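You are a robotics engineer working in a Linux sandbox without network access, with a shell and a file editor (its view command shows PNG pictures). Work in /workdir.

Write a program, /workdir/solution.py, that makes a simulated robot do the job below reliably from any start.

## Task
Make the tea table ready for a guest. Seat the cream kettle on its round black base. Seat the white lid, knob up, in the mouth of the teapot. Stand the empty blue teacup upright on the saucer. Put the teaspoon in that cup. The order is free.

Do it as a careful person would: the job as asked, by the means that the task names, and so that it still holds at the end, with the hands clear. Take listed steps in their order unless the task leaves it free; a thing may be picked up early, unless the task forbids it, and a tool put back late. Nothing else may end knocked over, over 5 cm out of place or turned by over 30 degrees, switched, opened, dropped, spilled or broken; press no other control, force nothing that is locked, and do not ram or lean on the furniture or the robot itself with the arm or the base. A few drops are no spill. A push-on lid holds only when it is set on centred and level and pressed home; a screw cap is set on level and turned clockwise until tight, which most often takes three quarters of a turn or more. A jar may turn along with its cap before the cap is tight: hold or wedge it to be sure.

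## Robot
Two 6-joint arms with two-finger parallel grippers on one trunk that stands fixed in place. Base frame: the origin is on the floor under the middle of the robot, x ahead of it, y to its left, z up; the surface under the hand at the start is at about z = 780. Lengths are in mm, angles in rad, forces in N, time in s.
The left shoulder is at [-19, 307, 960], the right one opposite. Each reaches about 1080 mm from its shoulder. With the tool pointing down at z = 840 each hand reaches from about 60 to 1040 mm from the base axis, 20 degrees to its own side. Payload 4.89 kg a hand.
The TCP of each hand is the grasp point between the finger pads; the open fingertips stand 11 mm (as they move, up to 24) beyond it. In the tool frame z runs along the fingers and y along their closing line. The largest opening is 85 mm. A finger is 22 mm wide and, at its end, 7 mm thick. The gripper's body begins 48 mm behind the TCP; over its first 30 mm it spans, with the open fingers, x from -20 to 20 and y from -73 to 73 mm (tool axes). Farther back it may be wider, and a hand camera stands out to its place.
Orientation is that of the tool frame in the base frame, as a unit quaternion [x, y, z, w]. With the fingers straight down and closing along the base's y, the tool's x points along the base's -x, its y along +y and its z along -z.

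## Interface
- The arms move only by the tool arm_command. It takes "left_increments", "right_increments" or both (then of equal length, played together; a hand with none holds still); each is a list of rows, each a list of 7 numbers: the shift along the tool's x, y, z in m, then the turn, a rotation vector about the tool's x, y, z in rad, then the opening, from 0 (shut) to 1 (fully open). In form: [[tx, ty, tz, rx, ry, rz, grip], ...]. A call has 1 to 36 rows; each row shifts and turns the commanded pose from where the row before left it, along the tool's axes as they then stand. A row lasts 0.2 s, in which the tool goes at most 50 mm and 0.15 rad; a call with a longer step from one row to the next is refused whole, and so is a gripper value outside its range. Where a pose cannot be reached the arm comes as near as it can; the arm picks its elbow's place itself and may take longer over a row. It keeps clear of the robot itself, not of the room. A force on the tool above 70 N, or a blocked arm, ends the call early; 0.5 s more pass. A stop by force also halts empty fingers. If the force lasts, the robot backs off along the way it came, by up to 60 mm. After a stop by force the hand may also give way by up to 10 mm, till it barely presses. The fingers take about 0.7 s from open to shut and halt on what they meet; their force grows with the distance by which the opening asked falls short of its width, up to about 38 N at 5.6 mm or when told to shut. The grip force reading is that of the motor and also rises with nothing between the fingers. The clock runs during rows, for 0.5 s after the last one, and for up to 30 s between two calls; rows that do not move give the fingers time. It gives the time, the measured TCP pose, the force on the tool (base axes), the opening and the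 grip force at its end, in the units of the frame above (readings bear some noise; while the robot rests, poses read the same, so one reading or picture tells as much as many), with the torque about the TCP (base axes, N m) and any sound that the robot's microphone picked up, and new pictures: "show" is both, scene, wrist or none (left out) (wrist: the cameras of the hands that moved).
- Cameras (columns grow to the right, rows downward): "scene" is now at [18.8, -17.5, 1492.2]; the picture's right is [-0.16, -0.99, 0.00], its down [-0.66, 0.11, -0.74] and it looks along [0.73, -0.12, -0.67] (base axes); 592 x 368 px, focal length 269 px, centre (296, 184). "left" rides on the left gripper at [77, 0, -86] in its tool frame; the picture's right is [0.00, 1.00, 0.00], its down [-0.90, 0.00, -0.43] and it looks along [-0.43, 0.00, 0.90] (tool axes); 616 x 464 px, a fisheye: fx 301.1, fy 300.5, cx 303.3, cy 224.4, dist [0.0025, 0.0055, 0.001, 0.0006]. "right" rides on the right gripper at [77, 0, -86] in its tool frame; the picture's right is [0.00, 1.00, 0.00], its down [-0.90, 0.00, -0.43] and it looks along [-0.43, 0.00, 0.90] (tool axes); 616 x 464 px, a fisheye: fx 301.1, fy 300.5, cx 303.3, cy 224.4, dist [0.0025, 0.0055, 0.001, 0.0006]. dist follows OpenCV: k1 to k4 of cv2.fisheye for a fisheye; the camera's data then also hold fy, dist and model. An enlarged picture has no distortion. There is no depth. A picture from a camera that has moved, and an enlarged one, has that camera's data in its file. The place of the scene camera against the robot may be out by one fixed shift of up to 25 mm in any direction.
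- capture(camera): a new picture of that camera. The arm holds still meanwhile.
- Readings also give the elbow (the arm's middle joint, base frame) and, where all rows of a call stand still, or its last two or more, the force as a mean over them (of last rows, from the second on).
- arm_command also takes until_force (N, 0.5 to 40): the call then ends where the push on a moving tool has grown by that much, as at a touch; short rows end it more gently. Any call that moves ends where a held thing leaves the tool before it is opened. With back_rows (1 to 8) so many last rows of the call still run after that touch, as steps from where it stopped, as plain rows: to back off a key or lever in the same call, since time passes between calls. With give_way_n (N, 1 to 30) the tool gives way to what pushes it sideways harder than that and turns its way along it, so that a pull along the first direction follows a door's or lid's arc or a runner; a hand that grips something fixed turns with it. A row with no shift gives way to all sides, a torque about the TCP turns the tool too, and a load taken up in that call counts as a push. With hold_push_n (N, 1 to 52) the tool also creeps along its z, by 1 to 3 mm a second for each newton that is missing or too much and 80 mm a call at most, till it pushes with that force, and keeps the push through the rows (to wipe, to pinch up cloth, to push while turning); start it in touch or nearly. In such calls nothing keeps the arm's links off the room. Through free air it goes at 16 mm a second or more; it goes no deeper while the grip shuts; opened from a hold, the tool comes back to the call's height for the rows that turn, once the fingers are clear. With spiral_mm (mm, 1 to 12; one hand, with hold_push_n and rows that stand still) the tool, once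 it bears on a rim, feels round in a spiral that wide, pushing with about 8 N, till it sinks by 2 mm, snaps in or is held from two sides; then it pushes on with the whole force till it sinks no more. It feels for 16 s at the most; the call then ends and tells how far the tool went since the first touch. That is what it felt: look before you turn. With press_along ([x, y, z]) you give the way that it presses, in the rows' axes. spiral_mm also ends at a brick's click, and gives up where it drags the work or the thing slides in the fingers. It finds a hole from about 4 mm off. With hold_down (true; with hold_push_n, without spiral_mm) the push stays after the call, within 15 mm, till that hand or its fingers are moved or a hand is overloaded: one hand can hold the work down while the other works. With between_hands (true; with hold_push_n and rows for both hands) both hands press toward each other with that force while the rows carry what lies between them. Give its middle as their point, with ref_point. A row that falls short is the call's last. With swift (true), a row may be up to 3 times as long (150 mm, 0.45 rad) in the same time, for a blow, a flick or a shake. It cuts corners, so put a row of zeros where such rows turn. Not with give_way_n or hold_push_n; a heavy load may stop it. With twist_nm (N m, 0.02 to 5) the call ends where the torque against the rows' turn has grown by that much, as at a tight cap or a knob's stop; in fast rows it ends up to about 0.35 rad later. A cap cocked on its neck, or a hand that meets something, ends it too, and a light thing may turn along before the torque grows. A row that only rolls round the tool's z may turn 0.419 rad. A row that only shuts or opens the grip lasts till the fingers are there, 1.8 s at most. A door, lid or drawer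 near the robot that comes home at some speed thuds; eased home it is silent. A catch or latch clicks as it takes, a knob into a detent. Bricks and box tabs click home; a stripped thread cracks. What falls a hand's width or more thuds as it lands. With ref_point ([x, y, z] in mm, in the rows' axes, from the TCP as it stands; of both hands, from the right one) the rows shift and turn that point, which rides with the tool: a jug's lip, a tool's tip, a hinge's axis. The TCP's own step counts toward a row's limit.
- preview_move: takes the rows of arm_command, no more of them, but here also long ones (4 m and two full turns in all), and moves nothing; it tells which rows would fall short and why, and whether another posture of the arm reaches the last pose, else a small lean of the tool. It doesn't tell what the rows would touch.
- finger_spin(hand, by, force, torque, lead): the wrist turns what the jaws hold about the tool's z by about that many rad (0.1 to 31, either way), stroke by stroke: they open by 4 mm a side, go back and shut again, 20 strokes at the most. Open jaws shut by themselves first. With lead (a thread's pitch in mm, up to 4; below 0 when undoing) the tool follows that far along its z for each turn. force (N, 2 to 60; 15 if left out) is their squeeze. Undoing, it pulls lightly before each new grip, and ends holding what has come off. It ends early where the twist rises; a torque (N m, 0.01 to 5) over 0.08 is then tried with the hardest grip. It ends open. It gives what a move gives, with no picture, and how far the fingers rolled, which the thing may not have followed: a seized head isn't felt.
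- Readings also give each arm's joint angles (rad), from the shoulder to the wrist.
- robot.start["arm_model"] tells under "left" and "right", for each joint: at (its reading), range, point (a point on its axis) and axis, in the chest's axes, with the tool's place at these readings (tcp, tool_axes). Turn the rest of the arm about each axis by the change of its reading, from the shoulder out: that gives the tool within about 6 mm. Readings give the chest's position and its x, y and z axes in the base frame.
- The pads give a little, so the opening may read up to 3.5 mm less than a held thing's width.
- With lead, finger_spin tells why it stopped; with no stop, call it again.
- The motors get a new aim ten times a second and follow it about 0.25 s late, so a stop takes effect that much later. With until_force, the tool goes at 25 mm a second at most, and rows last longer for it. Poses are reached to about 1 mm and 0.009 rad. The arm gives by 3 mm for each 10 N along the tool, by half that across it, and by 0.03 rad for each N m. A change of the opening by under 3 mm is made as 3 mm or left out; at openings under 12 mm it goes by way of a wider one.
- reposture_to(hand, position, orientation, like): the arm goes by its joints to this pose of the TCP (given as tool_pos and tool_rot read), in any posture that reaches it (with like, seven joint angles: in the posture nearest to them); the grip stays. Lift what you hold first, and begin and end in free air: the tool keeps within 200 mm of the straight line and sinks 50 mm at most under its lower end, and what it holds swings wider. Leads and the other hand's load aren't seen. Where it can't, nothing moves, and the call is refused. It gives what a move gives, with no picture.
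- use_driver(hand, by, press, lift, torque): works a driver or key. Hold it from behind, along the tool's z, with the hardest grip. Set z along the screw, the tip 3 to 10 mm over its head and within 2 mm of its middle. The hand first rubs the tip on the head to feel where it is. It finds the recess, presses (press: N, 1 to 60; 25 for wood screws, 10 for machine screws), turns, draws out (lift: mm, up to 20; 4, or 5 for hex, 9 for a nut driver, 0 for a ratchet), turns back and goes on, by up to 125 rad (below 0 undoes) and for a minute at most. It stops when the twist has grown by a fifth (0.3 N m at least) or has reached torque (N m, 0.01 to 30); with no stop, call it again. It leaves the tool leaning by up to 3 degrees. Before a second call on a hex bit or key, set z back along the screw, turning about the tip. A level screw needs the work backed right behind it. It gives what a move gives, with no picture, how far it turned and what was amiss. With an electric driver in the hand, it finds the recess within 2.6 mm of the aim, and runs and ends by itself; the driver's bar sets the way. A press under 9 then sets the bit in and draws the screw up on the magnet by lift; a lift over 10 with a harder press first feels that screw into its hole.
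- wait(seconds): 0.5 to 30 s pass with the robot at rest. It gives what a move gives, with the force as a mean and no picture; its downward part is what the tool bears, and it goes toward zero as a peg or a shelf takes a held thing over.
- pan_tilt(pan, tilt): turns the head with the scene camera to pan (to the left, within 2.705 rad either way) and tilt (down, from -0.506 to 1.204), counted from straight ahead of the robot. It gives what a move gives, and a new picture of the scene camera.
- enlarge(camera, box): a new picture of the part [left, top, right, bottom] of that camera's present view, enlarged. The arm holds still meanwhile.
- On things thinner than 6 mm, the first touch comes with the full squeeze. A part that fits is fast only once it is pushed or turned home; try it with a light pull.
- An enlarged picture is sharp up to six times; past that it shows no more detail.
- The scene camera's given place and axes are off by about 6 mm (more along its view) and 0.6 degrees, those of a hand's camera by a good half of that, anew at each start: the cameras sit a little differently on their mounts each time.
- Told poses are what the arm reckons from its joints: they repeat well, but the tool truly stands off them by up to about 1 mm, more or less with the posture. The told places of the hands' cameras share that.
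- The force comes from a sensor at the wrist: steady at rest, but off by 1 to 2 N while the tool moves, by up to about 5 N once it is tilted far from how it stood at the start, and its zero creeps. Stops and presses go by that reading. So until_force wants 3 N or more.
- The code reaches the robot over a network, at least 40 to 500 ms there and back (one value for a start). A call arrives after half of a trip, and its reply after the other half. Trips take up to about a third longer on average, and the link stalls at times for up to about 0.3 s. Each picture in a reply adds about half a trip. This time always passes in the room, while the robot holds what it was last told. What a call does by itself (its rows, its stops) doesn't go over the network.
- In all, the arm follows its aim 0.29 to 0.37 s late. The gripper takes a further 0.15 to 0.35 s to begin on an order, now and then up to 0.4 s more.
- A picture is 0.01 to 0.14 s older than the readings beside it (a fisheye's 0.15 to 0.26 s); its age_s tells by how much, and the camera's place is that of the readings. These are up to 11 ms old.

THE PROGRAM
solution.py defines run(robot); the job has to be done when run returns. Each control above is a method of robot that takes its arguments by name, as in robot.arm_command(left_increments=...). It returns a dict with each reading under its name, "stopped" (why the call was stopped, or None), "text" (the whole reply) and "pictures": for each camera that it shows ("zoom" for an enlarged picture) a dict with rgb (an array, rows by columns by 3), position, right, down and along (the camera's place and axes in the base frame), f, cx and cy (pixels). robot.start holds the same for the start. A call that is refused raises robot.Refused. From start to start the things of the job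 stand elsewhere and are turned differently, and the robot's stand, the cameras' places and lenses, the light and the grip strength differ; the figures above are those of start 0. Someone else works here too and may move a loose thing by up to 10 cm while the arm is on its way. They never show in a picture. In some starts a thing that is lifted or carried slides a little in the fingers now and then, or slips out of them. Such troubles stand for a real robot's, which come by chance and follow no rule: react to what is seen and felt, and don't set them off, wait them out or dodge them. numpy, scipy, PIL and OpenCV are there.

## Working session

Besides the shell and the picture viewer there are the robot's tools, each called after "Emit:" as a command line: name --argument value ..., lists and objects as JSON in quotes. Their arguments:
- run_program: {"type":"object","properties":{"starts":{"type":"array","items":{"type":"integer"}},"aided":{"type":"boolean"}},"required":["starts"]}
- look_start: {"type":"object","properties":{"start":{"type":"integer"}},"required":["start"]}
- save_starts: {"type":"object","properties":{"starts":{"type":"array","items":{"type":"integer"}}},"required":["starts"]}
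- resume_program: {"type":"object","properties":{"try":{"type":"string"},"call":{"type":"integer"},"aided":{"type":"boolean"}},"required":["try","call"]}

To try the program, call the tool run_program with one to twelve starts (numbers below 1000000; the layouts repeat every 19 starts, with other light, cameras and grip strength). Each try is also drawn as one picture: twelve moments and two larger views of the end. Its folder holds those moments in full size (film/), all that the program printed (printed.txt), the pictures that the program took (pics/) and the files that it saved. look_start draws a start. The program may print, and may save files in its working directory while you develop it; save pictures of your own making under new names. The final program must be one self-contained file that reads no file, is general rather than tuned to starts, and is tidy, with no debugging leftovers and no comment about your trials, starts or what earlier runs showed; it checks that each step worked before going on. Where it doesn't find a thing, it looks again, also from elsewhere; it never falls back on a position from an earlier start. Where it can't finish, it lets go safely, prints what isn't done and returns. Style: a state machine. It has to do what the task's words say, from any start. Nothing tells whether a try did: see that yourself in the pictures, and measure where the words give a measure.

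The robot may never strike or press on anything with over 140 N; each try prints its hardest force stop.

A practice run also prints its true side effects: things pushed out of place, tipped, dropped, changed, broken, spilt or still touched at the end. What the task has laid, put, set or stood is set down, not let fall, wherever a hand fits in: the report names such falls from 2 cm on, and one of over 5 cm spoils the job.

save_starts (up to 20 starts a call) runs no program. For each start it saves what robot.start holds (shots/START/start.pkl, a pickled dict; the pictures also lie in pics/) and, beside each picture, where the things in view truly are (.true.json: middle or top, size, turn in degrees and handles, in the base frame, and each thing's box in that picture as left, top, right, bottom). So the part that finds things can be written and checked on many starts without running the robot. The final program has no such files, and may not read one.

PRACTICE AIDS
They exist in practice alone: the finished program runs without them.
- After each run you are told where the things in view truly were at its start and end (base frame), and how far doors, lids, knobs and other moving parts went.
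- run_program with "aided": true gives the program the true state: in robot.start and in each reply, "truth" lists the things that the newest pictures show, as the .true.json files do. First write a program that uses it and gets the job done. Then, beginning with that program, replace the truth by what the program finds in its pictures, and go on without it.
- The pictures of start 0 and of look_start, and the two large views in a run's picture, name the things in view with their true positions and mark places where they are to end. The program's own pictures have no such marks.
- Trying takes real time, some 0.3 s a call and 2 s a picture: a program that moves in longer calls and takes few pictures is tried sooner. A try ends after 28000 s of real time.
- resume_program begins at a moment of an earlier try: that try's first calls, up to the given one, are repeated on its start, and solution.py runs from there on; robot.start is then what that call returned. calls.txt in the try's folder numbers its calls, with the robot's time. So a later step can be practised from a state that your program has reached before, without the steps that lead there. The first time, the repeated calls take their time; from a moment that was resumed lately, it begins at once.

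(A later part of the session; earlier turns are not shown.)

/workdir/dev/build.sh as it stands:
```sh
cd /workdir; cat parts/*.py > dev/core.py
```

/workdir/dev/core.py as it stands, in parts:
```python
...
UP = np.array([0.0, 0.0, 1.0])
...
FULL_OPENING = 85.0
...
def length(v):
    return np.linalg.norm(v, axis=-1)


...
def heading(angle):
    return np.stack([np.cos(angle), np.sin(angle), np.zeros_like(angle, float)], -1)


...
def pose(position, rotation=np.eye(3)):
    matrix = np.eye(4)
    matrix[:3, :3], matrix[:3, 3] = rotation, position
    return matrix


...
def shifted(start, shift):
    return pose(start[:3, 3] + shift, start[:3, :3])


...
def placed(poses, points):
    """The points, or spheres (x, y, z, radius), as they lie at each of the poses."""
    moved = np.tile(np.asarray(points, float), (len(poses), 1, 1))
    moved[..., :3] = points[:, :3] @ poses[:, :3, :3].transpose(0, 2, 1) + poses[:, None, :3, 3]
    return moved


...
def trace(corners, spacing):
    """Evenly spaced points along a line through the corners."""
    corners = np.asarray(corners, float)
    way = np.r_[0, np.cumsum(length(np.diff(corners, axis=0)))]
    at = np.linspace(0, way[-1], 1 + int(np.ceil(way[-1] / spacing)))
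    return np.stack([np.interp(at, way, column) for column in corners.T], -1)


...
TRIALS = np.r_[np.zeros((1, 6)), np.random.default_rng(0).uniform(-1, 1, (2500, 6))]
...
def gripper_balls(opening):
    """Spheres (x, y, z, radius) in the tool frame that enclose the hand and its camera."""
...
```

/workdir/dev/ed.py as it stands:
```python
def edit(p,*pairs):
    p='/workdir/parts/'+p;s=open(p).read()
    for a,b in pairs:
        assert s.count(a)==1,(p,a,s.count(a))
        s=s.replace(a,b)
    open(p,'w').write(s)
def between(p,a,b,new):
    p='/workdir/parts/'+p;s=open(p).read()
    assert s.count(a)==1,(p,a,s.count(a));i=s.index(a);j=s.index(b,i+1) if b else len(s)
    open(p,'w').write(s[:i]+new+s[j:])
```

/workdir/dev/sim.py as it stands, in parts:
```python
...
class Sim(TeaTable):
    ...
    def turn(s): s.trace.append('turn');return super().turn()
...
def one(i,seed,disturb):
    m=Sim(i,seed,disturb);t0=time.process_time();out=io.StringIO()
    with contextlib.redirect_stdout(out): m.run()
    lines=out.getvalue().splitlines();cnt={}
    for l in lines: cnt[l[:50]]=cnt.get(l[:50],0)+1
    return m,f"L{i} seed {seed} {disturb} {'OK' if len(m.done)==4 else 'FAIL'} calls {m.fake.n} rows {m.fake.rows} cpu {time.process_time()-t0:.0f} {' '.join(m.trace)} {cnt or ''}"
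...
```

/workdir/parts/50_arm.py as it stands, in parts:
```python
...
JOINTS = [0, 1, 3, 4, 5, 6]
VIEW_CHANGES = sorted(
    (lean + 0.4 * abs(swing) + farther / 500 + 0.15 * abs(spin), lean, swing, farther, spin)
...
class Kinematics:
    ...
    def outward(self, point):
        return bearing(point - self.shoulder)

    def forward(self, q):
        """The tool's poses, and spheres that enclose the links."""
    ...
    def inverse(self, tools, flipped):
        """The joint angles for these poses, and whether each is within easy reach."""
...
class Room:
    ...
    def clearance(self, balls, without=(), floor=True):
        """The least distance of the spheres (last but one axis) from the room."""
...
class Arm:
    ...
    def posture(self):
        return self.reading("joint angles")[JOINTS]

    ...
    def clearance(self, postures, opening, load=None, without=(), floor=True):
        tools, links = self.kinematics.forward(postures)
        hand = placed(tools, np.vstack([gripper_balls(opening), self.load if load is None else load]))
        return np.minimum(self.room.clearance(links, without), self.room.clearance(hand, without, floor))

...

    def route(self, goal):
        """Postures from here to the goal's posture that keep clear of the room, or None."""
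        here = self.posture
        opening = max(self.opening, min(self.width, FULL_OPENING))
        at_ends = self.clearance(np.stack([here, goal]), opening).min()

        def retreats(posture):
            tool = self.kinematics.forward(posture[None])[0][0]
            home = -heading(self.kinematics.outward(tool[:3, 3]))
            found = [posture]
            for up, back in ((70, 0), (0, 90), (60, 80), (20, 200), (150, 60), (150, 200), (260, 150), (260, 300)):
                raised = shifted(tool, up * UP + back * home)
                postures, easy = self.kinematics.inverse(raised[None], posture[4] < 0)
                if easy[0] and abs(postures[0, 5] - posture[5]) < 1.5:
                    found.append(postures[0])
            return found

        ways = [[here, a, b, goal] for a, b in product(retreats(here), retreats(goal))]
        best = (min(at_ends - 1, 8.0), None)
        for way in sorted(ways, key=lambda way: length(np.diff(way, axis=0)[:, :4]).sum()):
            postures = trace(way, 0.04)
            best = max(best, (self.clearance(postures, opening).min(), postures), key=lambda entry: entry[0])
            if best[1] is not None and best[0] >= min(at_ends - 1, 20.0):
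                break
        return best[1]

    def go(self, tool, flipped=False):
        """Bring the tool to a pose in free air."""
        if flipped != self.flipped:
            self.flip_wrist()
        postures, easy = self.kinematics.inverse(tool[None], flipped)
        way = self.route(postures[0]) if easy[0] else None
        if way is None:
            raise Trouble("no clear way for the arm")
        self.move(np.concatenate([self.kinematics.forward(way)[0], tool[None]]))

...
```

```bash
cd /workdir && PYTHONPATH=dev python - <<'EOF'
from ed import *
between('50_arm.py','    def route(self, goal):','    def go(self, tool','''    def retreats(self, posture):
        """The posture itself, and those with the tool raised and drawn toward the robot."""
        tool = self.kinematics.forward(posture[None])[0][0]
        home = -heading(self.kinematics.outward(tool[:3, 3]))
        tools = np.array([shifted(tool, up * UP + back * home) for up, back in RETREATS])
        postures, easy = self.kinematics.inverse(tools, posture[4] < 0)
        return [posture, *postures[easy & (np.abs(postures[:, 5] - posture[5]) < 1.5)]]

    def roomier(self, posture, opening):
        """Of many postures near this one and in plain reach of it, the one with most room around it."""
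        tool = self.kinematics.forward(posture[None])[0][0]
        tools = np.array([tool @ pose(160 * trial[:3], turn(0.5 * trial[3:])) for trial in TRIALS[:400]])
        postures, easy = self.kinematics.inverse(tools, posture[4] < 0)
        postures = np.r_[[posture], postures[easy & (np.abs(postures - posture) < 1.2).all(1)]]
        free = np.array([self.clearance(leg, opening) for leg in np.linspace(posture, postures, 16)])
        return postures[np.minimum(free[-1], 6 * free.min(0) - 5 * min(free[0, 0], 20)).argmax()]

    def route(self, goal):
        """Postures from here to the goal's posture that keep clear of the room, or None."""
        opening = max(self.opening, min(self.width, FULL_OPENING))
        out, back = [self.posture], [goal]
        at_ends = self.clearance(np.stack(out + back), opening).min()
        best = (min(at_ends - 1, 8.0), None)
        for _ in range(4):
            ways = [out + [a, b] + back for a, b in product(self.retreats(out[-1]), self.retreats(back[0]))]
            for way in sorted(ways, key=lambda way: length(np.diff(way, axis=0)[:, :4]).sum()):
                postures = trace(way, 0.04)
                best = max(best, (self.clearance(postures, opening).min(), postures), key=lambda entry: entry[0])
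                if best[1] is not None and best[0] >= min(at_ends - 1, 20.0):
                    return best[1]
            out, back = out + [self.roomier(out[-1], opening)], [self.roomier(back[0], opening)] + back
        return best[1]

''')
edit('50_arm.py',("VIEW_CHANGES = sorted(","RETREATS = [(70, 0), (0, 90), (60, 80), (20, 200), (150, 60), (150, 200), (260, 150), (260, 300)]\nVIEW_CHANGES = sorted("))
EOF
sh dev/build.sh; cat dev/ed.py; export OMP_NUM_THREADS=1; (timeout 560 python dev/sim.py 19 38 cup,lid,kettle,spoon > /tmp/a.txt 2>&1 & timeout 560 python dev/sim.py 38 57 saucer,teapot,base,kettle > /tmp/b.txt 2>&1; wait); cat /tmp/a.txt /tmp/b.txt | wc -l; cat /tmp/a.txt /tmp/b.txt | grep "{\|Error" | cut -c1-200
```

```text
def edit(p,*pairs):
    p='/workdir/parts/'+p;s=open(p).read()
    for a,b in pairs:
        assert s.count(a)==1,(p,a,s.count(a))
        s=s.replace(a,b)
    open(p,'w').write(s)
def between(p,a,b,new):
    p='/workdir/parts/'+p;s=open(p).read()
    assert s.count(a)==1,(p,a,s.count(a));i=s.index(a);j=s.index(b,i+1) if b else len(s)
    open(p,'w').write(s[:i]+new+s[j:])
140
L11 seed 30 spoon FAIL calls 125 rows 731 cpu 2  {'look: no grip on the spoon is within reach': 9, 'Not done: the spoon in the cup.': 1}
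L12 seed 31 kettle FAIL calls 121 rows 724 cpu 4 turn turn turn turn turn turn turn turn turn turn {"turn: the kettle can't be turned": 9, 'Not done: the kettle on its base.': 1}
L14 seed 33 cup FAIL calls 71 rows 426 cpu 130 turn {'look: no clear way for the arm': 34, 'inspect: no clear way for the arm': 2, 'finish: no clear way for the arm': 1, 'Not done: the blue cup on the
L14 seed 33 lid FAIL calls 71 rows 432 cpu 128 turn {'look: no clear way for the arm': 34, 'inspect: no clear way for the arm': 2, 'finish: no clear way for the arm': 1, 'Not done: the blue cup on the
L14 seed 33 spoon FAIL calls 64 rows 404 cpu 134 turn {'look: no clear way for the arm': 35, 'inspect: no clear way for the arm': 2, 'finish: no clear way for the arm': 1, 'Not done: the blue cup on t
L3 seed 41 teapot OK calls 136 rows 861 cpu 3 park turn {'carry: no clear way to the teapot': 1, 'look: no grip on the lid is within reach': 1}
L7 seed 45 base FAIL calls 135 rows 939 cpu 4 park turn turn turn turn turn turn turn {'carry: no clear way to the base': 1, "turn: the kettle can't be turned": 6, 'Not done: the kettle on its base.':
L8 seed 46 teapot FAIL calls 164 rows 1124 cpu 12 turn park park park park {'carry: no clear way to the cup': 4, 'look: no grip on the spoon is within reach': 2, 'Not done: the spoon in the cup.': 1}
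L11 seed 49 teapot OK calls 120 rows 797 cpu 2 park {'carry: no clear way to the teapot': 1}
L12 seed 50 kettle FAIL calls 121 rows 727 cpu 4 turn turn turn turn turn turn turn turn turn turn {"turn: the kettle can't be turned": 9, 'Not done: the kettle on its base.': 1}
L14 seed 52 saucer FAIL calls 65 rows 418 cpu 123 turn {'look: no clear way for the arm': 34, 'inspect: no clear way for the arm': 2, 'finish: no clear way for the arm': 1, 'Not done: the blue cup on 
L14 seed 52 teapot FAIL calls 65 rows 414 cpu 123 turn {'look: no clear way for the arm': 34, 'inspect: no clear way for the arm': 2, 'finish: no clear way for the arm': 1, 'Not done: the blue cup on 
L14 seed 52 kettle OK calls 159 rows 1105 cpu 14 turn turn turn turn turn turn turn turn turn {"turn: the kettle can't be turned": 6}
L16 seed 54 saucer FAIL calls 149 rows 864 cpu 6 turn turn {'look: no grip on the spoon is within reach': 10, 'Not done: the spoon in the cup.': 1}
L17 seed 55 teapot FAIL calls 128 rows 849 cpu 5 turn turn turn turn turn turn turn turn turn turn {"turn: the kettle can't be turned": 9, 'Not done: the kettle on its base.': 1}
L18 seed 56 teapot FAIL calls 130 rows 784 cpu 16 park {'look: no grip on the spoon is within reach': 8, 'carry: no clear way to the cup': 1, 'Not done: the spoon in the cup.': 1}
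```

```bash
cd /workdir && export OMP_NUM_THREADS=1; cat > /tmp/r1.py <<'EOF'
import sys; sys.path.insert(0,'/workdir/dev')
from sim import *
np.set_printoptions(precision=2,suppress=True,linewidth=170)
core.MOST_STEPS=24
m,_=one(14,33,'cup');a=m.arm;q=a.posture;print(_)
for k in range(5):
    tools,links=a.kinematics.forward(q[None]);hand=placed(tools,gripper_balls(51))
    print(q,tools[0,:3,3],tools[0,:3,2])
    print([round(a.room.clearance(b[None,None])[0]) for b in links[0]],[round(a.room.clearance(b[None,None])[0]) for b in hand[0]])
    q=a.roomier(q,51)
print(links[0]);print(a.room.walls)
EOF
python /tmp/r1.py
```

```text
L14 seed 33 cup FAIL calls 60 rows 340 cpu 1  {'Not done: the kettle on its base.': 1, 'Not done: the spoon in the cup.': 1}
[-0.3  -0.16  1.98  2.99  1.23 -0.14] [ 658.91 -382.23 1290.  ] [ 0.93  0.06 -0.36]
[369, 364, 290, 297, 289, 355, 390, 365, 347, 328, 309] [294, 291, 301, 299, 312, 330, 341, 251, 248, 255, 253, 251, 260, 270, 303, 305, 331, 358, 306, 347, 336]
[ 0.27 -0.14  1.35  2.13  1.95  0.41] [ 577.31 -232.26 1460.94] [ 0.81 -0.16 -0.57]
[371, 366, 466, 538, 520, 491, 466, 414, 441, 469, 497] [368, 366, 370, 368, 362, 366, 372, 418, 416, 423, 421, 427, 440, 451, 410, 408, 426, 445, 413, 446, 441]
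[0.28 0.02 0.74 1.82 2.2  0.55] [ 538.86 -290.05 1660.49] [ 0.84 -0.37 -0.4 ]
[375, 370, 486, 558, 546, 524, 502, 447, 504, 547, 521] [428, 422, 435, 432, 424, 425, 428, 412, 407, 421, 416, 426, 444, 460, 469, 463, 476, 488, 468, 487, 475]
[0.64 0.   0.62 1.14 2.62 0.94] [ 408.18 -255.   1645.36] [ 0.71 -0.55 -0.44]
[375, 370, 585, 613, 611, 560, 514, 453, 517, 580, 601] [505, 503, 503, 501, 486, 480, 479, 532, 527, 541, 537, 548, 568, 572, 521, 509, 512, 514, 522, 543, 537]
[ 0.62 -0.    0.94  1.58  2.46  0.89] [ 487.75 -182.32 1554.06] [ 0.76 -0.42 -0.5 ]
[375, 370, 537, 530, 525, 479, 438, 436, 482, 529, 580] [395, 395, 395, 394, 381, 379, 380, 452, 451, 454, 453, 460, 470, 472, 422, 413, 422, 430, 427, 445, 437]
[[  59.36 -420.52 1384.93   70.  ]
 [ -18.43 -311.4  1384.93   75.  ]
 [ 322.83 -244.97 1616.3    55.  ]
 [ 278.13 -182.26 1616.3    50.  ]
 [ 229.42 -134.7  1607.37   55.  ]
 [ 271.94 -104.38 1646.09   50.  ]
 [ 293.31  -74.78 1683.42   55.  ]
 [ 110.9  -383.78 1431.21   55.  ]
 [ 162.43 -347.04 1477.48   55.  ]
 [ 213.96 -310.3  1523.76   55.  ]
 [ 265.49 -273.57 1570.03   55.  ]]
[(array([ 0.71, -0.71,  0.  ]), np.float64(1192.393530607948), True), (array([0.71, 0.71, 0.  ]), np.float64(696.3500587955876), False)]
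```

```bash
cd /workdir && export OMP_NUM_THREADS=1; sed -i 's/core.MOST_STEPS=24/core.MOST_STEPS=32/; s/print(links\[0\]);print(a.room.walls)//' /tmp/r1.py; python /tmp/r1.py
```

```text
L14 seed 33 cup FAIL calls 71 rows 426 cpu 15 turn {'look: no clear way for the arm': 2, 'finish: no clear way for the arm': 1, 'Not done: the kettle on its base.': 1, 'Not done: the spoon in the cup.': 1}
[-0.45  1.04  0.31  1.44  0.93 -0.28] [ 961.   -546.77 1076.73] [ 0.33  0.51 -0.8 ]
[165, 173, 44, 49, 46, 45, 24, 197, 137, 79, 61] [31, 38, 38, 45, 52, 72, 81, 17, 28, 24, 32, 34, 52, 67, 66, 71, 63, 52, 58, 83, 65]
[-0.45  1.04  0.31  1.44  0.93 -0.28] [ 961.   -546.77 1076.73] [ 0.33  0.51 -0.8 ]
[165, 173, 44, 49, 46, 45, 24, 197, 137, 79, 61] [31, 38, 38, 45, 52, 72, 81, 17, 28, 24, 32, 34, 52, 67, 66, 71, 63, 52, 58, 83, 65]
[-0.45  1.04  0.31  1.44  0.93 -0.28] [ 961.   -546.77 1076.73] [ 0.33  0.51 -0.8 ]
[165, 173, 44, 49, 46, 45, 24, 197, 137, 79, 61] [31, 38, 38, 45, 52, 72, 81, 17, 28, 24, 32, 34, 52, 67, 66, 71, 63, 52, 58, 83, 65]
[-0.45  1.04  0.31  1.44  0.93 -0.28] [ 961.   -546.77 1076.73] [ 0.33  0.51 -0.8 ]
[165, 173, 44, 49, 46, 45, 24, 197, 137, 79, 61] [31, 38, 38, 45, 52, 72, 81, 17, 28, 24, 32, 34, 52, 67, 66, 71, 63, 52, 58, 83, 65]
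[-0.45  1.04  0.31  1.44  0.93 -0.28] [ 961.   -546.77 1076.73] [ 0.33  0.51 -0.8 ]
[165, 173, 44, 49, 46, 45, 24, 197, 137, 79, 61] [31, 38, 38, 45, 52, 72, 81, 17, 28, 24, 32, 34, 52, 67, 66, 71, 63, 52, 58, 83, 65]
```

```bash
cd /workdir && PYTHONPATH=dev python - <<'EOF'
from ed import *
between('50_arm.py','    def roomier(self','    def go(self, tool','''    def way_out(self, posture, opening):
        """Postures that lead from this one into the open, each the roomiest in plain reach of the last."""
        way = [posture]
        for spread in (0.1, 0.2, 0.3, 0.3, 0.3):
            near = way[-1] + spread * TRIALS[1:300] ** 3
            near = np.r_[way[-1:], near[self.kinematics.inverse(self.kinematics.forward(near)[0], posture[4] < 0)[1]]]
            free = np.array([self.clearance(leg, opening) for leg in np.linspace(way[-1], near, 8)])
            if free[0, 0] < 80:
                way.append(near[np.where(free.min(0) > min(free[0, 0] - 0.5, 20), free[-1], -np.inf).argmax()])
        return way

    def route(self, goal):
        """Postures from here to the goal's posture that keep clear of the room, or None."""
        opening = max(self.opening, min(self.width, FULL_OPENING))
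        at_ends = self.clearance(np.stack([self.posture, goal]), opening).min()
        best = (min(at_ends - 1, 8.0), None)
        for tight in (False, True):
            out, back = (self.way_out(end, opening) if tight else [end] for end in (self.posture, goal))
            ways = [out + [a, b] + back[::-1] for a, b in product(self.retreats(out[-1]), self.retreats(back[-1]))]
            for way in sorted(ways, key=lambda way: length(np.diff(way, axis=0)[:, :4]).sum()):
                postures = trace(way, 0.04)
                best = max(best, (self.clearance(postures, opening).min(), postures), key=lambda entry: entry[0])
                if best[1] is not None and best[0] >= min(at_ends - 1, 20.0):
                    return best[1]
        return best[1]

''')
edit('50_arm.py',("def way_out(self","def escape(self"),("self.way_out(end","self.escape(end"))
EOF
sh dev/build.sh; export OMP_NUM_THREADS=1; cat > /tmp/r1.py <<'EOF'
import sys; sys.path.insert(0,'/workdir/dev')
from sim import *
np.set_printoptions(precision=2,suppress=True,linewidth=170)
m,_=one(14,33,'cup');a=m.arm;print(_)
q=np.array([-0.45,1.04,0.31,1.44,0.93,-0.28])
EOF
python /tmp/r1.py;  (timeout 560 python dev/sim.py 19 38 cup,lid,kettle,spoon > /tmp/a.txt 2>&1 & timeout 560 python dev/sim.py 38 57 saucer,teapot,base,kettle > /tmp/b.txt 2>&1; wait); cat /tmp/a.txt /tmp/b.txt | wc -l; cat /tmp/a.txt /tmp/b.txt | grep "{\|Error" | cut -c1-200
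```

```text
L14 seed 33 cup OK calls 136 rows 963 cpu 8 turn turn 
152
L11 seed 30 spoon FAIL calls 125 rows 731 cpu 2  {'look: no grip on the spoon is within reach': 9, 'Not done: the spoon in the cup.': 1}
L12 seed 31 kettle FAIL calls 121 rows 724 cpu 4 turn turn turn turn turn turn turn turn turn turn {"turn: the kettle can't be turned": 9, 'Not done: the kettle on its base.': 1}
L3 seed 41 teapot OK calls 136 rows 861 cpu 3 park turn {'carry: no clear way to the teapot': 1, 'look: no grip on the lid is within reach': 1}
L7 seed 45 base FAIL calls 135 rows 939 cpu 4 park turn turn turn turn turn turn turn {'carry: no clear way to the base': 1, "turn: the kettle can't be turned": 6, 'Not done: the kettle on its base.':
L8 seed 46 teapot FAIL calls 164 rows 1124 cpu 12 turn park park park park {'carry: no clear way to the cup': 4, 'look: no grip on the spoon is within reach': 2, 'Not done: the spoon in the cup.': 1}
L11 seed 49 teapot OK calls 120 rows 797 cpu 2 park {'carry: no clear way to the teapot': 1}
L12 seed 50 kettle FAIL calls 121 rows 727 cpu 4 turn turn turn turn turn turn turn turn turn turn {"turn: the kettle can't be turned": 9, 'Not done: the kettle on its base.': 1}
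L14 seed 52 teapot FAIL calls 156 rows 1016 cpu 10 turn turn park {'look: no grip on the spoon is within reach': 8, 'carry: no clear way to the cup': 1, 'Not done: the spoon in the cup.': 1}
L14 seed 52 kettle OK calls 159 rows 1097 cpu 17 turn turn turn turn turn turn turn turn turn {"turn: the kettle can't be turned": 6}
L16 seed 54 saucer FAIL calls 149 rows 865 cpu 7 turn turn {'look: no grip on the spoon is within reach': 10, 'Not done: the spoon in the cup.': 1}
L17 seed 55 teapot FAIL calls 128 rows 849 cpu 5 turn turn turn turn turn turn turn turn turn turn {"turn: the kettle can't be turned": 9, 'Not done: the kettle on its base.': 1}
L18 seed 56 teapot FAIL calls 130 rows 784 cpu 16 park {'look: no grip on the spoon is within reach': 8, 'carry: no clear way to the cup': 1, 'Not done: the spoon in the cup.': 1}
```

Emit:
run_program --starts '[33,35,19,22,23,24,25,28,29,30]' --aided true

```text
start 33: the program ran to its end; ended at 425 s after 233 calls; force stops 0; side effects: none; picture: runs/022_start33/film.png
truly, at the start (base frame, mm): kettle middle [908.0, -547.0, 938.0], turned -37.0 degrees; kettle base middle [1123.0, -328.0, 851.0], turned -27.0 degrees; teapot lid middle [846.0, -312.0, 860.0], turned 99.0 degrees; teapot middle [907.0, -84.0, 899.0], turned -45.0 degrees; floral teacup middle [652.0, -262.0, 868.0], turned -46.0 degrees; floral saucer middle [513.0, -66.0, 849.0], turned -110.0 degrees; teaspoon middle [722.0, 21.0, 847.0], turned 21.0 degrees; floral teacup middle [604.0, 80.0, 868.0], turned 45.0 degrees; Q key middle [419.0, -654.0, 841.0], slid to -0.0 (shut 0.0, open 6.0); A key middle [397.0, -643.0, 833.0], slid to -0.0 (shut 0.0, open 6.0); Z key middle [375.0, -633.0, 825.0], slid to -0.0 (shut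 0.0, open 6.0); W key middle [404.0, -669.0, 841.0], slid to -0.0 (shut 0.0, open 6.0); kettle lid middle [886.0, -530.0, 1039.0], turned to -0.0 degrees (shut 0.0, open 82.0); S key middle [383.0, -658.0, 833.0], slid to -0.0 (shut 0.0, open 6.0); X key middle [361.0, -648.0, 825.0], slid to -0.0 (shut 0.0, open 6.0); E key middle [390.0, -684.0, 841.0], slid to -0.0 (shut 0.0, open 6.0)
truly, at the end (base frame, mm): kettle middle [1091.0, -320.0, 954.0], turned 165.0 degrees; kettle base middle [1123.0, -328.0, 851.0], turned -27.0 degrees; teapot lid middle [911.0, -86.0, 969.0], turned 103.0 degrees; teapot middle [907.0, -84.0, 899.0], turned -45.0 degrees; floral teacup middle [522.0, -73.0, 873.0], turned -44.0 degrees; floral saucer middle [513.0, -66.0, 849.0], turned -110.0 degrees; teaspoon middle [490.0, -89.0, 896.0], turned 44.0 degrees; floral teacup middle [916.0, -637.0, 1448.0], turned -136.0 degrees; floral teacup middle [604.0, 80.0, 868.0], turned 45.0 degrees; tea tin middle [805.0, -745.0, 1471.0], turned -134.0 degrees
truly, parts that move: Q key slides from 0 (shut) to 6 (open) mm: -0 at the start, -0 to -0 on the way, -0 at the end; A key slides from 0 (shut) to 6 (open) mm: -0 at the start, -0 to -0 on the way, -0 at the end; Z key slides from 0 (shut) to 6 (open) mm: -0 at the start, -0 to -0 on the way, -0 at the end; W key slides from 0 (shut) to 6 (open) mm: -0 at the start, -0 to -0 on the way, -0 at the end; kettle lid turns from 0 (shut) to 82 (open) degrees: -0 at the start, -0 to -0 on the way, -0 at the end; S key slides from 0 (shut) to 6 (open) mm: -0 at the start, -0 to -0 on the way, -0 at the end; X key slides from 0 (shut) to 6 (open) mm: -0 at the start, -0 to -0 on the way, -0 at the end; E key slides from 0 (shut) to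 6 (open) mm: -0 at the start, -0 to -0 on the way, -0 at the end

start 35: the program ran to its end; ended at 419 s after 210 calls; force stops 0; side effects: none; picture: runs/022_start35/film.png
truly, at the start (base frame, mm): kettle middle [861.0, -500.0, 938.0], turned -35.0 degrees; kettle base middle [1115.0, -274.0, 851.0], turned 110.0 degrees; teapot lid middle [800.0, -233.0, 860.0], turned -22.0 degrees; teapot middle [806.0, -6.0, 899.0], turned -54.0 degrees; floral teacup middle [595.0, -298.0, 868.0], turned 94.0 degrees; floral saucer middle [602.0, -74.0, 849.0], turned 136.0 degrees; teaspoon middle [701.0, -178.0, 847.0], turned 45.0 degrees; kettle lid middle [838.0, -483.0, 1039.0], turned to -0.0 degrees (shut 0.0, open 82.0); floral teacup middle [526.0, 56.0, 868.0], turned 45.0 degrees; milk jug middle [632.0, 134.0, 890.0], turned 45.0 degrees; Q key middle [419.0, -654.0, 841.0], slid to -0.0 (shut 0.0, open 6.0); W key middle [404.0, -669.0, 841.0], slid to -0.0 (shut 0.0, open 6.0); A key middle [397.0, -644.0, 833.0], slid to -0.0 (shut 0.0, open 6.0); E key middle [389.0, -684.0, 841.0], slid to -0.0 (shut 0.0, open 6.0); S key middle [382.0, -658.0, 833.0], slid to -0.0 (shut 0.0, open 6.0); Z key middle [375.0, -633.0, 825.0], slid to -0.0 (shut 0.0, open 6.0)
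truly, at the end (base frame, mm): kettle middle [1082.0, -268.0, 954.0], turned 165.0 degrees; kettle base middle [1115.0, -274.0, 851.0], turned 110.0 degrees; teapot lid middle [809.0, -10.0, 969.0], turned -20.0 degrees; teapot middle [806.0, -6.0, 899.0], turned -54.0 degrees; floral teacup middle [601.0, -63.0, 873.0], turned 91.0 degrees; floral saucer middle [602.0, -74.0, 849.0], turned 136.0 degrees; teaspoon middle [578.0, -100.0, 896.0], turned 45.0 degrees; yellow floral tea towel middle [383.0, 495.0, 1441.0], its own corners [[303.0, 527.0, 1331.0], [426.0, 439.0, 1323.0], [442.0, 448.0, 1336.0], [343.0, 542.0, 1327.0]], 18% lying open; floral teacup middle [916.0, -637.0, 1448.0], turned -136.0 degrees; floral teacup middle [526.0, 56.0, 868.0], turned 45.0 degrees; milk jug middle [632.0, 134.0, 890.0], turned 45.0 degrees; tea tin middle [805.0, -745.0, 1471.0], turned -134.0 degrees
truly, parts that move: kettle lid turns from 0 (shut) to 82 (open) degrees: -0 at the start, -0 to -0 on the way, -0 at the end; Q key slides from 0 (shut) to 6 (open) mm: -0 at the start, -0 to -0 on the way, -0 at the end; W key slides from 0 (shut) to 6 (open) mm: -0 at the start, -0 to -0 on the way, -0 at the end; A key slides from 0 (shut) to 6 (open) mm: -0 at the start, -0 to -0 on the way, -0 at the end; E key slides from 0 (shut) to 6 (open) mm: -0 at the start, -0 to -0 on the way, -0 at the end; S key slides from 0 (shut) to 6 (open) mm: -0 at the start, -0 to -0 on the way, -0 at the end; Z key slides from 0 (shut) to 6 (open) mm: -0 at the start, -0 to -0 on the way, -0 at the end; R key slides from 0 (shut) to 6 (open) mm: -0 at the start, -0 to -0 on the way, -0 at the end

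start 19: the program ran to its end; ended at 404 s after 187 calls; force stops 0; side effects: none; picture: runs/022_start19/film.png
truly, at the start (base frame, mm): kettle middle [961.0, -580.0, 938.0], turned 59.0 degrees; kettle base middle [1123.0, -339.0, 851.0], turned -91.0 degrees; teapot lid middle [724.0, -190.0, 860.0], turned 145.0 degrees; teapot middle [899.0, -72.0, 899.0], turned 112.0 degrees; floral teacup middle [767.0, -470.0, 868.0], turned -118.0 degrees; floral saucer middle [433.0, -113.0, 849.0], turned -110.0 degrees; teaspoon middle [644.0, -374.0, 847.0], turned 79.0 degrees; floral teacup middle [572.0, 49.0, 868.0], turned 45.0 degrees; milk jug middle [678.0, 126.0, 890.0], turned 45.0 degrees; Q key middle [419.0, -654.0, 841.0], slid to -0.0 (shut 0.0, open 6.0); A key middle [397.0, -643.0, 833.0], slid to -0.0 (shut 0.0, open 6.0); W key middle [404.0, -669.0, 841.0], slid to -0.0 (shut 0.0, open 6.0); Z key middle [375.0, -633.0, 825.0], slid to -0.0 (shut 0.0, open 6.0); S key middle [383.0, -658.0, 833.0], slid to -0.0 (shut 0.0, open 6.0); E key middle [390.0, -684.0, 841.0], slid to -0.0 (shut 0.0, open 6.0); X key middle [361.0, -648.0, 825.0], slid to -0.0 (shut 0.0, open 6.0)
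truly, at the end (base frame, mm): kettle middle [1092.0, -332.0, 954.0], turned 165.0 degrees; kettle base middle [1123.0, -339.0, 851.0], turned -91.0 degrees; teapot lid middle [900.0, -68.0, 969.0], turned 154.0 degrees; teapot middle [899.0, -72.0, 899.0], turned 112.0 degrees; floral teacup middle [436.0, -116.0, 873.0], turned -110.0 degrees; floral saucer middle [433.0, -113.0, 849.0], turned -110.0 degrees; teaspoon middle [451.0, -136.0, 897.0], turned 110.0 degrees; yellow floral tea towel middle [383.0, 495.0, 1441.0], its own corners [[303.0, 527.0, 1331.0], [425.0, 439.0, 1323.0], [442.0, 448.0, 1336.0], [343.0, 542.0, 1327.0]], 18% lying open; floral teacup middle [916.0, -637.0, 1448.0], turned -136.0 degrees; floral teacup middle [572.0, 49.0, 868.0], turned 45.0 degrees; tea tin middle [805.0, -745.0, 1471.0], turned -134.0 degrees; milk jug middle [678.0, 126.0, 890.0], turned 45.0 degrees
truly, parts that move: Q key slides from 0 (shut) to 6 (open) mm: -0 at the start, -0 to -0 on the way, -0 at the end; A key slides from 0 (shut) to 6 (open) mm: -0 at the start, -0 to -0 on the way, -0 at the end; W key slides from 0 (shut) to 6 (open) mm: -0 at the start, -0 to -0 on the way, -0 at the end; Z key slides from 0 (shut) to 6 (open) mm: -0 at the start, -0 to -0 on the way, -0 at the end; S key slides from 0 (shut) to 6 (open) mm: -0 at the start, -0 to -0 on the way, -0 at the end; E key slides from 0 (shut) to 6 (open) mm: -0 at the start, -0 to -0 on the way, -0 at the end; X key slides from 0 (shut) to 6 (open) mm: -0 at the start, -0 to -0 on the way, -0 at the end; kettle lid turns from 0 (shut) to 82 (open) degrees: -0 at the start, -0 to -0 on the way, -0 at the end

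start 22: the program ran to its end; ended at 316 s after 181 calls; force stops 0; side effects: none; picture: runs/022_start22/film.png
truly, at the start (base frame, mm): kettle middle [889.0, -516.0, 938.0], turned -156.0 degrees; kettle base middle [1137.0, -368.0, 851.0], turned 53.0 degrees; teapot lid middle [809.0, -267.0, 860.0], turned -120.0 degrees; teapot middle [956.0, -156.0, 899.0], turned 154.0 degrees; floral teacup middle [675.0, -346.0, 868.0], turned 26.0 degrees; floral saucer middle [530.0, -233.0, 849.0], turned 78.0 degrees; teaspoon middle [706.0, -86.0, 847.0], turned -33.0 degrees; floral teacup middle [582.0, 59.0, 868.0], turned 45.0 degrees; milk jug middle [688.0, 136.0, 890.0], turned 45.0 degrees; Q key middle [419.0, -654.0, 841.0], slid to -0.0 (shut 0.0, open 6.0); A key middle [397.0, -643.0, 833.0], slid to -0.0 (shut 0.0, open 6.0); W key middle [404.0, -669.0, 841.0], slid to -0.0 (shut 0.0, open 6.0); Z key middle [375.0, -633.0, 825.0], slid to -0.0 (shut 0.0, open 6.0); S key middle [383.0, -658.0, 833.0], slid to -0.0 (shut 0.0, open 6.0); E key middle [390.0, -684.0, 841.0], slid to -0.0 (shut 0.0, open 6.0); X key middle [361.0, -648.0, 825.0], slid to -0.0 (shut 0.0, open 6.0)
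truly, at the end (base frame, mm): kettle middle [1106.0, -359.0, 954.0], turned 165.0 degrees; kettle base middle [1137.0, -368.0, 851.0], turned 53.0 degrees; teapot lid middle [953.0, -154.0, 969.0], turned -116.0 degrees; teapot middle [956.0, -156.0, 899.0], turned 154.0 degrees; floral teacup middle [540.0, -226.0, 873.0], turned 30.0 degrees; floral saucer middle [530.0, -233.0, 849.0], turned 78.0 degrees; teaspoon middle [500.0, -215.0, 896.0], turned -32.0 degrees; floral teacup middle [916.0, -637.0, 1448.0], turned -136.0 degrees; floral teacup middle [582.0, 59.0, 868.0], turned 45.0 degrees; tea tin middle [805.0, -745.0, 1471.0], turned -134.0 degrees; milk jug middle [688.0, 136.0, 890.0], turned 45.0 degrees
truly, parts that move: Q key slides from 0 (shut) to 6 (open) mm: -0 at the start, -0 to -0 on the way, -0 at the end; A key slides from 0 (shut) to 6 (open) mm: -0 at the start, -0 to -0 on the way, -0 at the end; W key slides from 0 (shut) to 6 (open) mm: -0 at the start, -0 to -0 on the way, -0 at the end; Z key slides from 0 (shut) to 6 (open) mm: -0 at the start, -0 to -0 on the way, -0 at the end; S key slides from 0 (shut) to 6 (open) mm: -0 at the start, -0 to -0 on the way, -0 at the end; E key slides from 0 (shut) to 6 (open) mm: -0 at the start, -0 to -0 on the way, -0 at the end; X key slides from 0 (shut) to 6 (open) mm: -0 at the start, -0 to -0 on the way, -0 at the end; D key slides from 0 (shut) to 6 (open) mm: -0 at the start, -0 to -0 on the way, -0 at the end

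start 23: the program ran to its end; ended at 353 s after 178 calls; force stops 0; side effects: none; picture: runs/022_start23/film.png
truly, at the start (base frame, mm): kettle middle [978.0, -524.0, 938.0], turned -158.0 degrees; kettle base middle [1076.0, -268.0, 851.0], turned -147.0 degrees; teapot lid middle [735.0, -238.0, 860.0], turned 130.0 degrees; teapot middle [806.0, -12.0, 899.0], turned -90.0 degrees; floral teacup middle [665.0, -390.0, 868.0], turned -11.0 degrees; floral saucer middle [567.0, -183.0, 849.0], turned -172.0 degrees; teaspoon middle [843.0, -371.0, 847.0], turned -26.0 degrees; Q key middle [419.0, -654.0, 841.0], slid to -0.0 (shut 0.0, open 6.0); A key middle [397.0, -644.0, 833.0], slid to -0.0 (shut 0.0, open 6.0); Z key middle [375.0, -633.0, 825.0], slid to -0.0 (shut 0.0, open 6.0); W key middle [404.0, -669.0, 841.0], slid to -0.0 (shut 0.0, open 6.0); S key middle [382.0, -658.0, 833.0], slid to -0.0 (shut 0.0, open 6.0); X key middle [360.0, -648.0, 825.0], slid to -0.0 (shut 0.0, open 6.0); E key middle [389.0, -684.0, 841.0], slid to -0.0 (shut 0.0, open 6.0); D key middle [368.0, -673.0, 833.0], slid to -0.0 (shut 0.0, open 6.0); C key middle [346.0, -663.0, 825.0], slid to -0.0 (shut 0.0, open 6.0)
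truly, at the end (base frame, mm): kettle middle [1045.0, -268.0, 954.0], turned 180.0 degrees; kettle base middle [1076.0, -268.0, 851.0], turned -147.0 degrees; teapot lid middle [805.0, -16.0, 969.0], turned 128.0 degrees; teapot middle [806.0, -12.0, 899.0], turned -90.0 degrees; floral teacup middle [578.0, -180.0, 873.0], turned 1.0 degrees; floral saucer middle [567.0, -183.0, 849.0], turned -172.0 degrees; teaspoon middle [537.0, -163.0, 896.0], turned -30.0 degrees; floral teacup middle [916.0, -637.0, 1448.0], turned -136.0 degrees; floral teacup middle [611.0, 88.0, 868.0], turned 45.0 degrees; tea tin middle [805.0, -745.0, 1471.0], turned -134.0 degrees
truly, parts that move: Q key slides from 0 (shut) to 6 (open) mm: -0 at the start, -0 to -0 on the way, -0 at the end; A key slides from 0 (shut) to 6 (open) mm: -0 at the start, -0 to -0 on the way, -0 at the end; Z key slides from 0 (shut) to 6 (open) mm: -0 at the start, -0 to -0 on the way, -0 at the end; W key slides from 0 (shut) to 6 (open) mm: -0 at the start, -0 to -0 on the way, -0 at the end; S key slides from 0 (shut) to 6 (open) mm: -0 at the start, -0 to -0 on the way, -0 at the end; X key slides from 0 (shut) to 6 (open) mm: -0 at the start, -0 to -0 on the way, -0 at the end; E key slides from 0 (shut) to 6 (open) mm: -0 at the start, -0 to -0 on the way, -0 at the end; D key slides from 0 (shut) to 6 (open) mm: -0 at the start, -0 to -0 on the way, -0 at the end

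start 24: the program ran to its end; ended at 380 s after 216 calls; force stops 0; side effects: none; picture: runs/022_start24/film.png
truly, at the start (base frame, mm): kettle middle [895.0, -533.0, 938.0], turned -99.0 degrees; kettle base middle [1136.0, -400.0, 851.0], turned -148.0 degrees; teapot lid middle [948.0, -186.0, 860.0], turned -174.0 degrees; teapot middle [817.0, 23.0, 899.0], turned 120.0 degrees; floral teacup middle [626.0, -336.0, 868.0], turned -142.0 degrees; floral saucer middle [608.0, -74.0, 849.0], turned -51.0 degrees; teaspoon middle [710.0, -187.0, 847.0], turned 45.0 degrees; floral teacup middle [534.0, 48.0, 868.0], turned 45.0 degrees; milk jug middle [640.0, 125.0, 890.0], turned 45.0 degrees; Q key middle [419.0, -654.0, 841.0], slid to -0.0 (shut 0.0, open 6.0); A key middle [397.0, -644.0, 833.0], slid to -0.0 (shut 0.0, open 6.0); Z key middle [375.0, -633.0, 825.0], slid to -0.0 (shut 0.0, open 6.0); W key middle [404.0, -669.0, 841.0], slid to -0.0 (shut 0.0, open 6.0)
truly, at the end (base frame, mm): kettle middle [1103.0, -392.0, 954.0], turned 165.0 degrees; kettle base middle [1136.0, -400.0, 851.0], turned -148.0 degrees; teapot lid middle [807.0, -64.0, 969.0], turned -175.0 degrees; teapot middle [808.0, -68.0, 899.0], turned 119.0 degrees; floral teacup middle [601.0, -84.0, 873.0], turned -135.0 degrees; floral saucer middle [608.0, -74.0, 849.0], turned -51.0 degrees; teaspoon middle [610.0, -109.0, 896.0], turned 90.0 degrees; floral teacup middle [916.0, -637.0, 1448.0], turned -136.0 degrees; floral teacup middle [534.0, 48.0, 868.0], turned 45.0 degrees; milk jug middle [640.0, 125.0, 890.0], turned 45.0 degrees; tea tin middle [805.0, -745.0, 1471.0], turned -134.0 degrees
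truly, parts that move: Q key slides from 0 (shut) to 6 (open) mm: -0 at the start, -0 to -0 on the way, -0 at the end; A key slides from 0 (shut) to 6 (open) mm: -0 at the start, -0 to -0 on the way, -0 at the end; Z key slides from 0 (shut) to 6 (open) mm: -0 at the start, -0 to -0 on the way, -0 at the end; W key slides from 0 (shut) to 6 (open) mm: -0 at the start, -0 to -0 on the way, -0 at the end; kettle lid turns from 0 (shut) to 82 (open) degrees: -0 at the start, -0 to -0 on the way, -0 at the end; kettle switch turns from 0 (shut) to 14 (open) degrees: -0 at the start, -0 to -0 on the way, 0 at the end; S key slides from 0 (shut) to 6 (open) mm: -0 at the start, -0 to -0 on the way, -0 at the end; X key slides from 0 (shut) to 6 (open) mm: -0 at the start, -0 to -0 on the way, -0 at the end

start 25: the program ran to its end; ended at 326 s after 178 calls; force stops 0; side effects: none; picture: runs/022_start25/film.png
truly, at the start (base frame, mm): kettle middle [816.0, -501.0, 938.0], turned -132.0 degrees; kettle base middle [1055.0, -253.0, 851.0], turned 18.0 degrees; teapot lid middle [766.0, -326.0, 860.0], turned 80.0 degrees; teapot middle [798.0, 29.0, 899.0], turned 161.0 degrees; floral teacup middle [644.0, -288.0, 868.0], turned 45.0 degrees; floral saucer middle [474.0, -175.0, 849.0], turned -174.0 degrees; teaspoon middle [699.0, -176.0, 847.0], turned 45.0 degrees; floral teacup middle [524.0, 59.0, 868.0], turned 45.0 degrees; milk jug middle [630.0, 136.0, 890.0], turned 45.0 degrees; kettle lid middle [835.0, -480.0, 1039.0], turned to -0.0 degrees (shut 0.0, open 82.0); kettle switch middle [728.0, -454.0, 862.0], turned to -0.0 degrees (shut 0.0, open 14.0); Q key middle [419.0, -654.0, 841.0], slid to -0.0 (shut 0.0, open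 6.0); A key middle [397.0, -643.0, 833.0], slid to -0.0 (shut 0.0, open 6.0); W key middle [404.0, -669.0, 841.0], slid to -0.0 (shut 0.0, open 6.0); Z key middle [375.0, -633.0, 825.0], slid to -0.0 (shut 0.0, open 6.0); S key middle [383.0, -658.0, 833.0], slid to -0.0 (shut 0.0, open 6.0)
truly, at the end (base frame, mm): kettle middle [1023.0, -253.0, 954.0], turned -180.0 degrees; kettle base middle [1055.0, -253.0, 851.0], turned 18.0 degrees; teapot lid middle [794.0, 27.0, 969.0], turned 93.0 degrees; teapot middle [798.0, 29.0, 899.0], turned 161.0 degrees; floral teacup middle [480.0, -173.0, 873.0], turned 46.0 degrees; floral saucer middle [474.0, -175.0, 849.0], turned -174.0 degrees; teaspoon middle [449.0, -206.0, 896.0], turned 46.0 degrees; floral teacup middle [916.0, -637.0, 1448.0], turned -136.0 degrees; floral teacup middle [524.0, 59.0, 868.0], turned 45.0 degrees; milk jug middle [630.0, 136.0, 890.0], turned 45.0 degrees; tea tin middle [805.0, -745.0, 1471.0], turned -134.0 degrees
truly, parts that move: kettle lid turns from 0 (shut) to 82 (open) degrees: -0 at the start, -0 to -0 on the way, -0 at the end; kettle switch turns from 0 (shut) to 14 (open) degrees: -0 at the start, -0 to -0 on the way, 0 at the end; Q key slides from 0 (shut) to 6 (open) mm: -0 at the start, -0 to -0 on the way, -0 at the end; A key slides from 0 (shut) to 6 (open) mm: -0 at the start, -0 to -0 on the way, -0 at the end; W key slides from 0 (shut) to 6 (open) mm: -0 at the start, -0 to -0 on the way, -0 at the end; Z key slides from 0 (shut) to 6 (open) mm: -0 at the start, -0 to -0 on the way, -0 at the end; S key slides from 0 (shut) to 6 (open) mm: -0 at the start, -0 to -0 on the way, -0 at the end; E key slides from 0 (shut) to 6 (open) mm: -0 at the start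, -0 to -0 on the way, -0 at the end

start 28: the program ran to its end; ended at 340 s after 180 calls; force stops 0; side effects: none; picture: runs/022_start28/film.png
truly, at the start (base frame, mm): kettle middle [873.0, -472.0, 938.0], turned 43.0 degrees; kettle base middle [1100.0, -289.0, 851.0], turned -45.0 degrees; teapot lid middle [885.0, -235.0, 860.0], turned 137.0 degrees; teapot middle [938.0, -63.0, 899.0], turned 129.0 degrees; floral teacup middle [599.0, -263.0, 868.0], turned -40.0 degrees; floral saucer middle [427.0, -115.0, 849.0], turned 85.0 degrees; teaspoon middle [715.0, -173.0, 847.0], turned -145.0 degrees; floral teacup middle [612.0, 89.0, 868.0], turned 45.0 degrees; Q key middle [419.0, -654.0, 841.0], slid to -0.0 (shut 0.0, open 6.0); A key middle [397.0, -644.0, 833.0], slid to -0.0 (shut 0.0, open 6.0); Z key middle [375.0, -633.0, 825.0], slid to -0.0 (shut 0.0, open 6.0); W key middle [404.0, -669.0, 841.0], slid to -0.0 (shut 0.0, open 6.0); S key middle [382.0, -658.0, 833.0], slid to -0.0 (shut 0.0, open 6.0); X key middle [360.0, -648.0, 825.0], slid to -0.0 (shut 0.0, open 6.0); E key middle [389.0, -684.0, 841.0], slid to -0.0 (shut 0.0, open 6.0); D key middle [368.0, -673.0, 833.0], slid to -0.0 (shut 0.0, open 6.0)
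truly, at the end (base frame, mm): kettle middle [1068.0, -281.0, 954.0], turned 165.0 degrees; kettle base middle [1100.0, -289.0, 851.0], turned -45.0 degrees; teapot lid middle [936.0, -60.0, 969.0], turned 145.0 degrees; teapot middle [938.0, -63.0, 899.0], turned 129.0 degrees; floral teacup middle [437.0, -122.0, 873.0], turned -32.0 degrees; floral saucer middle [427.0, -115.0, 849.0], turned 85.0 degrees; teaspoon middle [457.0, -99.0, 896.0], turned -152.0 degrees; floral teacup middle [916.0, -637.0, 1448.0], turned -136.0 degrees; floral teacup middle [612.0, 89.0, 868.0], turned 45.0 degrees; tea tin middle [805.0, -745.0, 1471.0], turned -134.0 degrees
truly, parts that move: Q key slides from 0 (shut) to 6 (open) mm: -0 at the start, -0 to -0 on the way, -0 at the end; A key slides from 0 (shut) to 6 (open) mm: -0 at the start, -0 to -0 on the way, -0 at the end; Z key slides from 0 (shut) to 6 (open) mm: -0 at the start, -0 to -0 on the way, -0 at the end; W key slides from 0 (shut) to 6 (open) mm: -0 at the start, -0 to -0 on the way, -0 at the end; S key slides from 0 (shut) to 6 (open) mm: -0 at the start, -0 to -0 on the way, -0 at the end; X key slides from 0 (shut) to 6 (open) mm: -0 at the start, -0 to -0 on the way, -0 at the end; E key slides from 0 (shut) to 6 (open) mm: -0 at the start, -0 to -0 on the way, -0 at the end; D key slides from 0 (shut) to 6 (open) mm: -0 at the start, -0 to -0 on the way, -0 at the end

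start 29: the program ran to its end; ended at 353 s after 173 calls; force stops 0; side effects: none; picture: runs/022_start29/film.png
truly, at the start (base frame, mm): kettle middle [905.0, -604.0, 938.0], turned 131.0 degrees; kettle base middle [1061.0, -280.0, 851.0], turned -147.0 degrees; teapot lid middle [778.0, -422.0, 860.0], turned 110.0 degrees; teapot middle [885.0, -85.0, 899.0], turned -171.0 degrees; floral teacup middle [648.0, -360.0, 868.0], turned -44.0 degrees; floral saucer middle [529.0, -204.0, 849.0], turned 111.0 degrees; teaspoon middle [704.0, -181.0, 847.0], turned -35.0 degrees; floral teacup middle [511.0, -12.0, 868.0], turned 45.0 degrees; milk jug middle [617.0, 65.0, 890.0], turned 45.0 degrees; kettle lid middle [923.0, -625.0, 1039.0], turned to -0.0 degrees (shut 0.0, open 82.0); Q key middle [419.0, -654.0, 841.0], slid to -0.0 (shut 0.0, open 6.0); A key middle [397.0, -644.0, 833.0], slid to -0.0 (shut 0.0, open 6.0); W key middle [404.0, -669.0, 841.0], slid to -0.0 (shut 0.0, open 6.0); S key middle [382.0, -658.0, 833.0], slid to -0.0 (shut 0.0, open 6.0); Z key middle [375.0, -633.0, 825.0], slid to -0.0 (shut 0.0, open 6.0); E key middle [389.0, -684.0, 841.0], slid to -0.0 (shut 0.0, open 6.0)
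truly, at the end (base frame, mm): kettle middle [1030.0, -272.0, 954.0], turned 164.0 degrees; kettle base middle [1061.0, -280.0, 851.0], turned -147.0 degrees; teapot lid middle [881.0, -85.0, 969.0], turned 114.0 degrees; teapot middle [885.0, -85.0, 899.0], turned -171.0 degrees; floral teacup middle [536.0, -213.0, 873.0], turned -44.0 degrees; floral saucer middle [529.0, -204.0, 849.0], turned 111.0 degrees; teaspoon middle [505.0, -179.0, 896.0], turned -47.0 degrees; floral teacup middle [916.0, -637.0, 1448.0], turned -136.0 degrees; milk jug middle [617.0, 65.0, 890.0], turned 45.0 degrees; tea tin middle [805.0, -745.0, 1471.0], turned -134.0 degrees; floral teacup middle [511.0, -12.0, 868.0], turned 45.0 degrees
truly, parts that move: kettle lid turns from 0 (shut) to 82 (open) degrees: -0 at the start, -0 to -0 on the way, -0 at the end; Q key slides from 0 (shut) to 6 (open) mm: -0 at the start, -0 to -0 on the way, -0 at the end; A key slides from 0 (shut) to 6 (open) mm: -0 at the start, -0 to -0 on the way, -0 at the end; W key slides from 0 (shut) to 6 (open) mm: -0 at the start, -0 to -0 on the way, -0 at the end; S key slides from 0 (shut) to 6 (open) mm: -0 at the start, -0 to -0 on the way, -0 at the end; Z key slides from 0 (shut) to 6 (open) mm: -0 at the start, -0 to -0 on the way, -0 at the end; E key slides from 0 (shut) to 6 (open) mm: -0 at the start, -0 to -0 on the way, -0 at the end; D key slides from 0 (shut) to 6 (open) mm: -0 at the start, -0 to -0 on the way, -0 at the end

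start 30: the program ran to its end; ended at 311 s after 183 calls; force stops 0; side effects: none; picture: runs/022_start30/film.png
truly, at the start (base frame, mm): kettle middle [983.0, -530.0, 938.0], turned 168.0 degrees; kettle base middle [1138.0, -337.0, 851.0], turned 52.0 degrees; teapot lid middle [901.0, -277.0, 860.0], turned 13.0 degrees; teapot middle [930.0, -60.0, 899.0], turned -45.0 degrees; floral teacup middle [752.0, -329.0, 868.0], turned 8.0 degrees; floral saucer middle [489.0, -47.0, 849.0], turned 67.0 degrees; teaspoon middle [820.0, -139.0, 847.0], turned 167.0 degrees; floral teacup middle [627.0, 104.0, 868.0], turned 45.0 degrees; milk jug middle [733.0, 181.0, 890.0], turned 45.0 degrees; Q key middle [419.0, -654.0, 841.0], slid to -0.0 (shut 0.0, open 6.0); A key middle [397.0, -643.0, 833.0], slid to -0.0 (shut 0.0, open 6.0); W key middle [404.0, -669.0, 841.0], slid to -0.0 (shut 0.0, open 6.0); Z key middle [375.0, -633.0, 825.0], slid to -0.0 (shut 0.0, open 6.0)
truly, at the end (base frame, mm): kettle middle [1106.0, -329.0, 954.0], turned 165.0 degrees; kettle base middle [1138.0, -337.0, 851.0], turned 52.0 degrees; teapot lid middle [934.0, -63.0, 969.0], turned 14.0 degrees; teapot middle [930.0, -60.0, 899.0], turned -45.0 degrees; floral teacup middle [500.0, -43.0, 873.0], turned 17.0 degrees; floral saucer middle [489.0, -47.0, 849.0], turned 67.0 degrees; teaspoon middle [518.0, -63.0, 897.0], turned 151.0 degrees; floral teacup middle [916.0, -637.0, 1448.0], turned -136.0 degrees; floral teacup middle [627.0, 104.0, 868.0], turned 45.0 degrees; tea tin middle [805.0, -745.0, 1471.0], turned -134.0 degrees
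truly, parts that move: Q key slides from 0 (shut) to 6 (open) mm: -0 at the start, -0 to -0 on the way, -0 at the end; A key slides from 0 (shut) to 6 (open) mm: -0 at the start, -0 to -0 on the way, -0 at the end; W key slides from 0 (shut) to 6 (open) mm: -0 at the start, -0 to -0 on the way, -0 at the end; Z key slides from 0 (shut) to 6 (open) mm: -0 at the start, -0 to -0 on the way, -0 at the end; kettle lid turns from 0 (shut) to 82 (open) degrees: -0 at the start, -0 to -0 on the way, -0 at the end; kettle switch turns from 0 (shut) to 14 (open) degrees: -0 at the start, -0 to -0 on the way, 0 at the end
```

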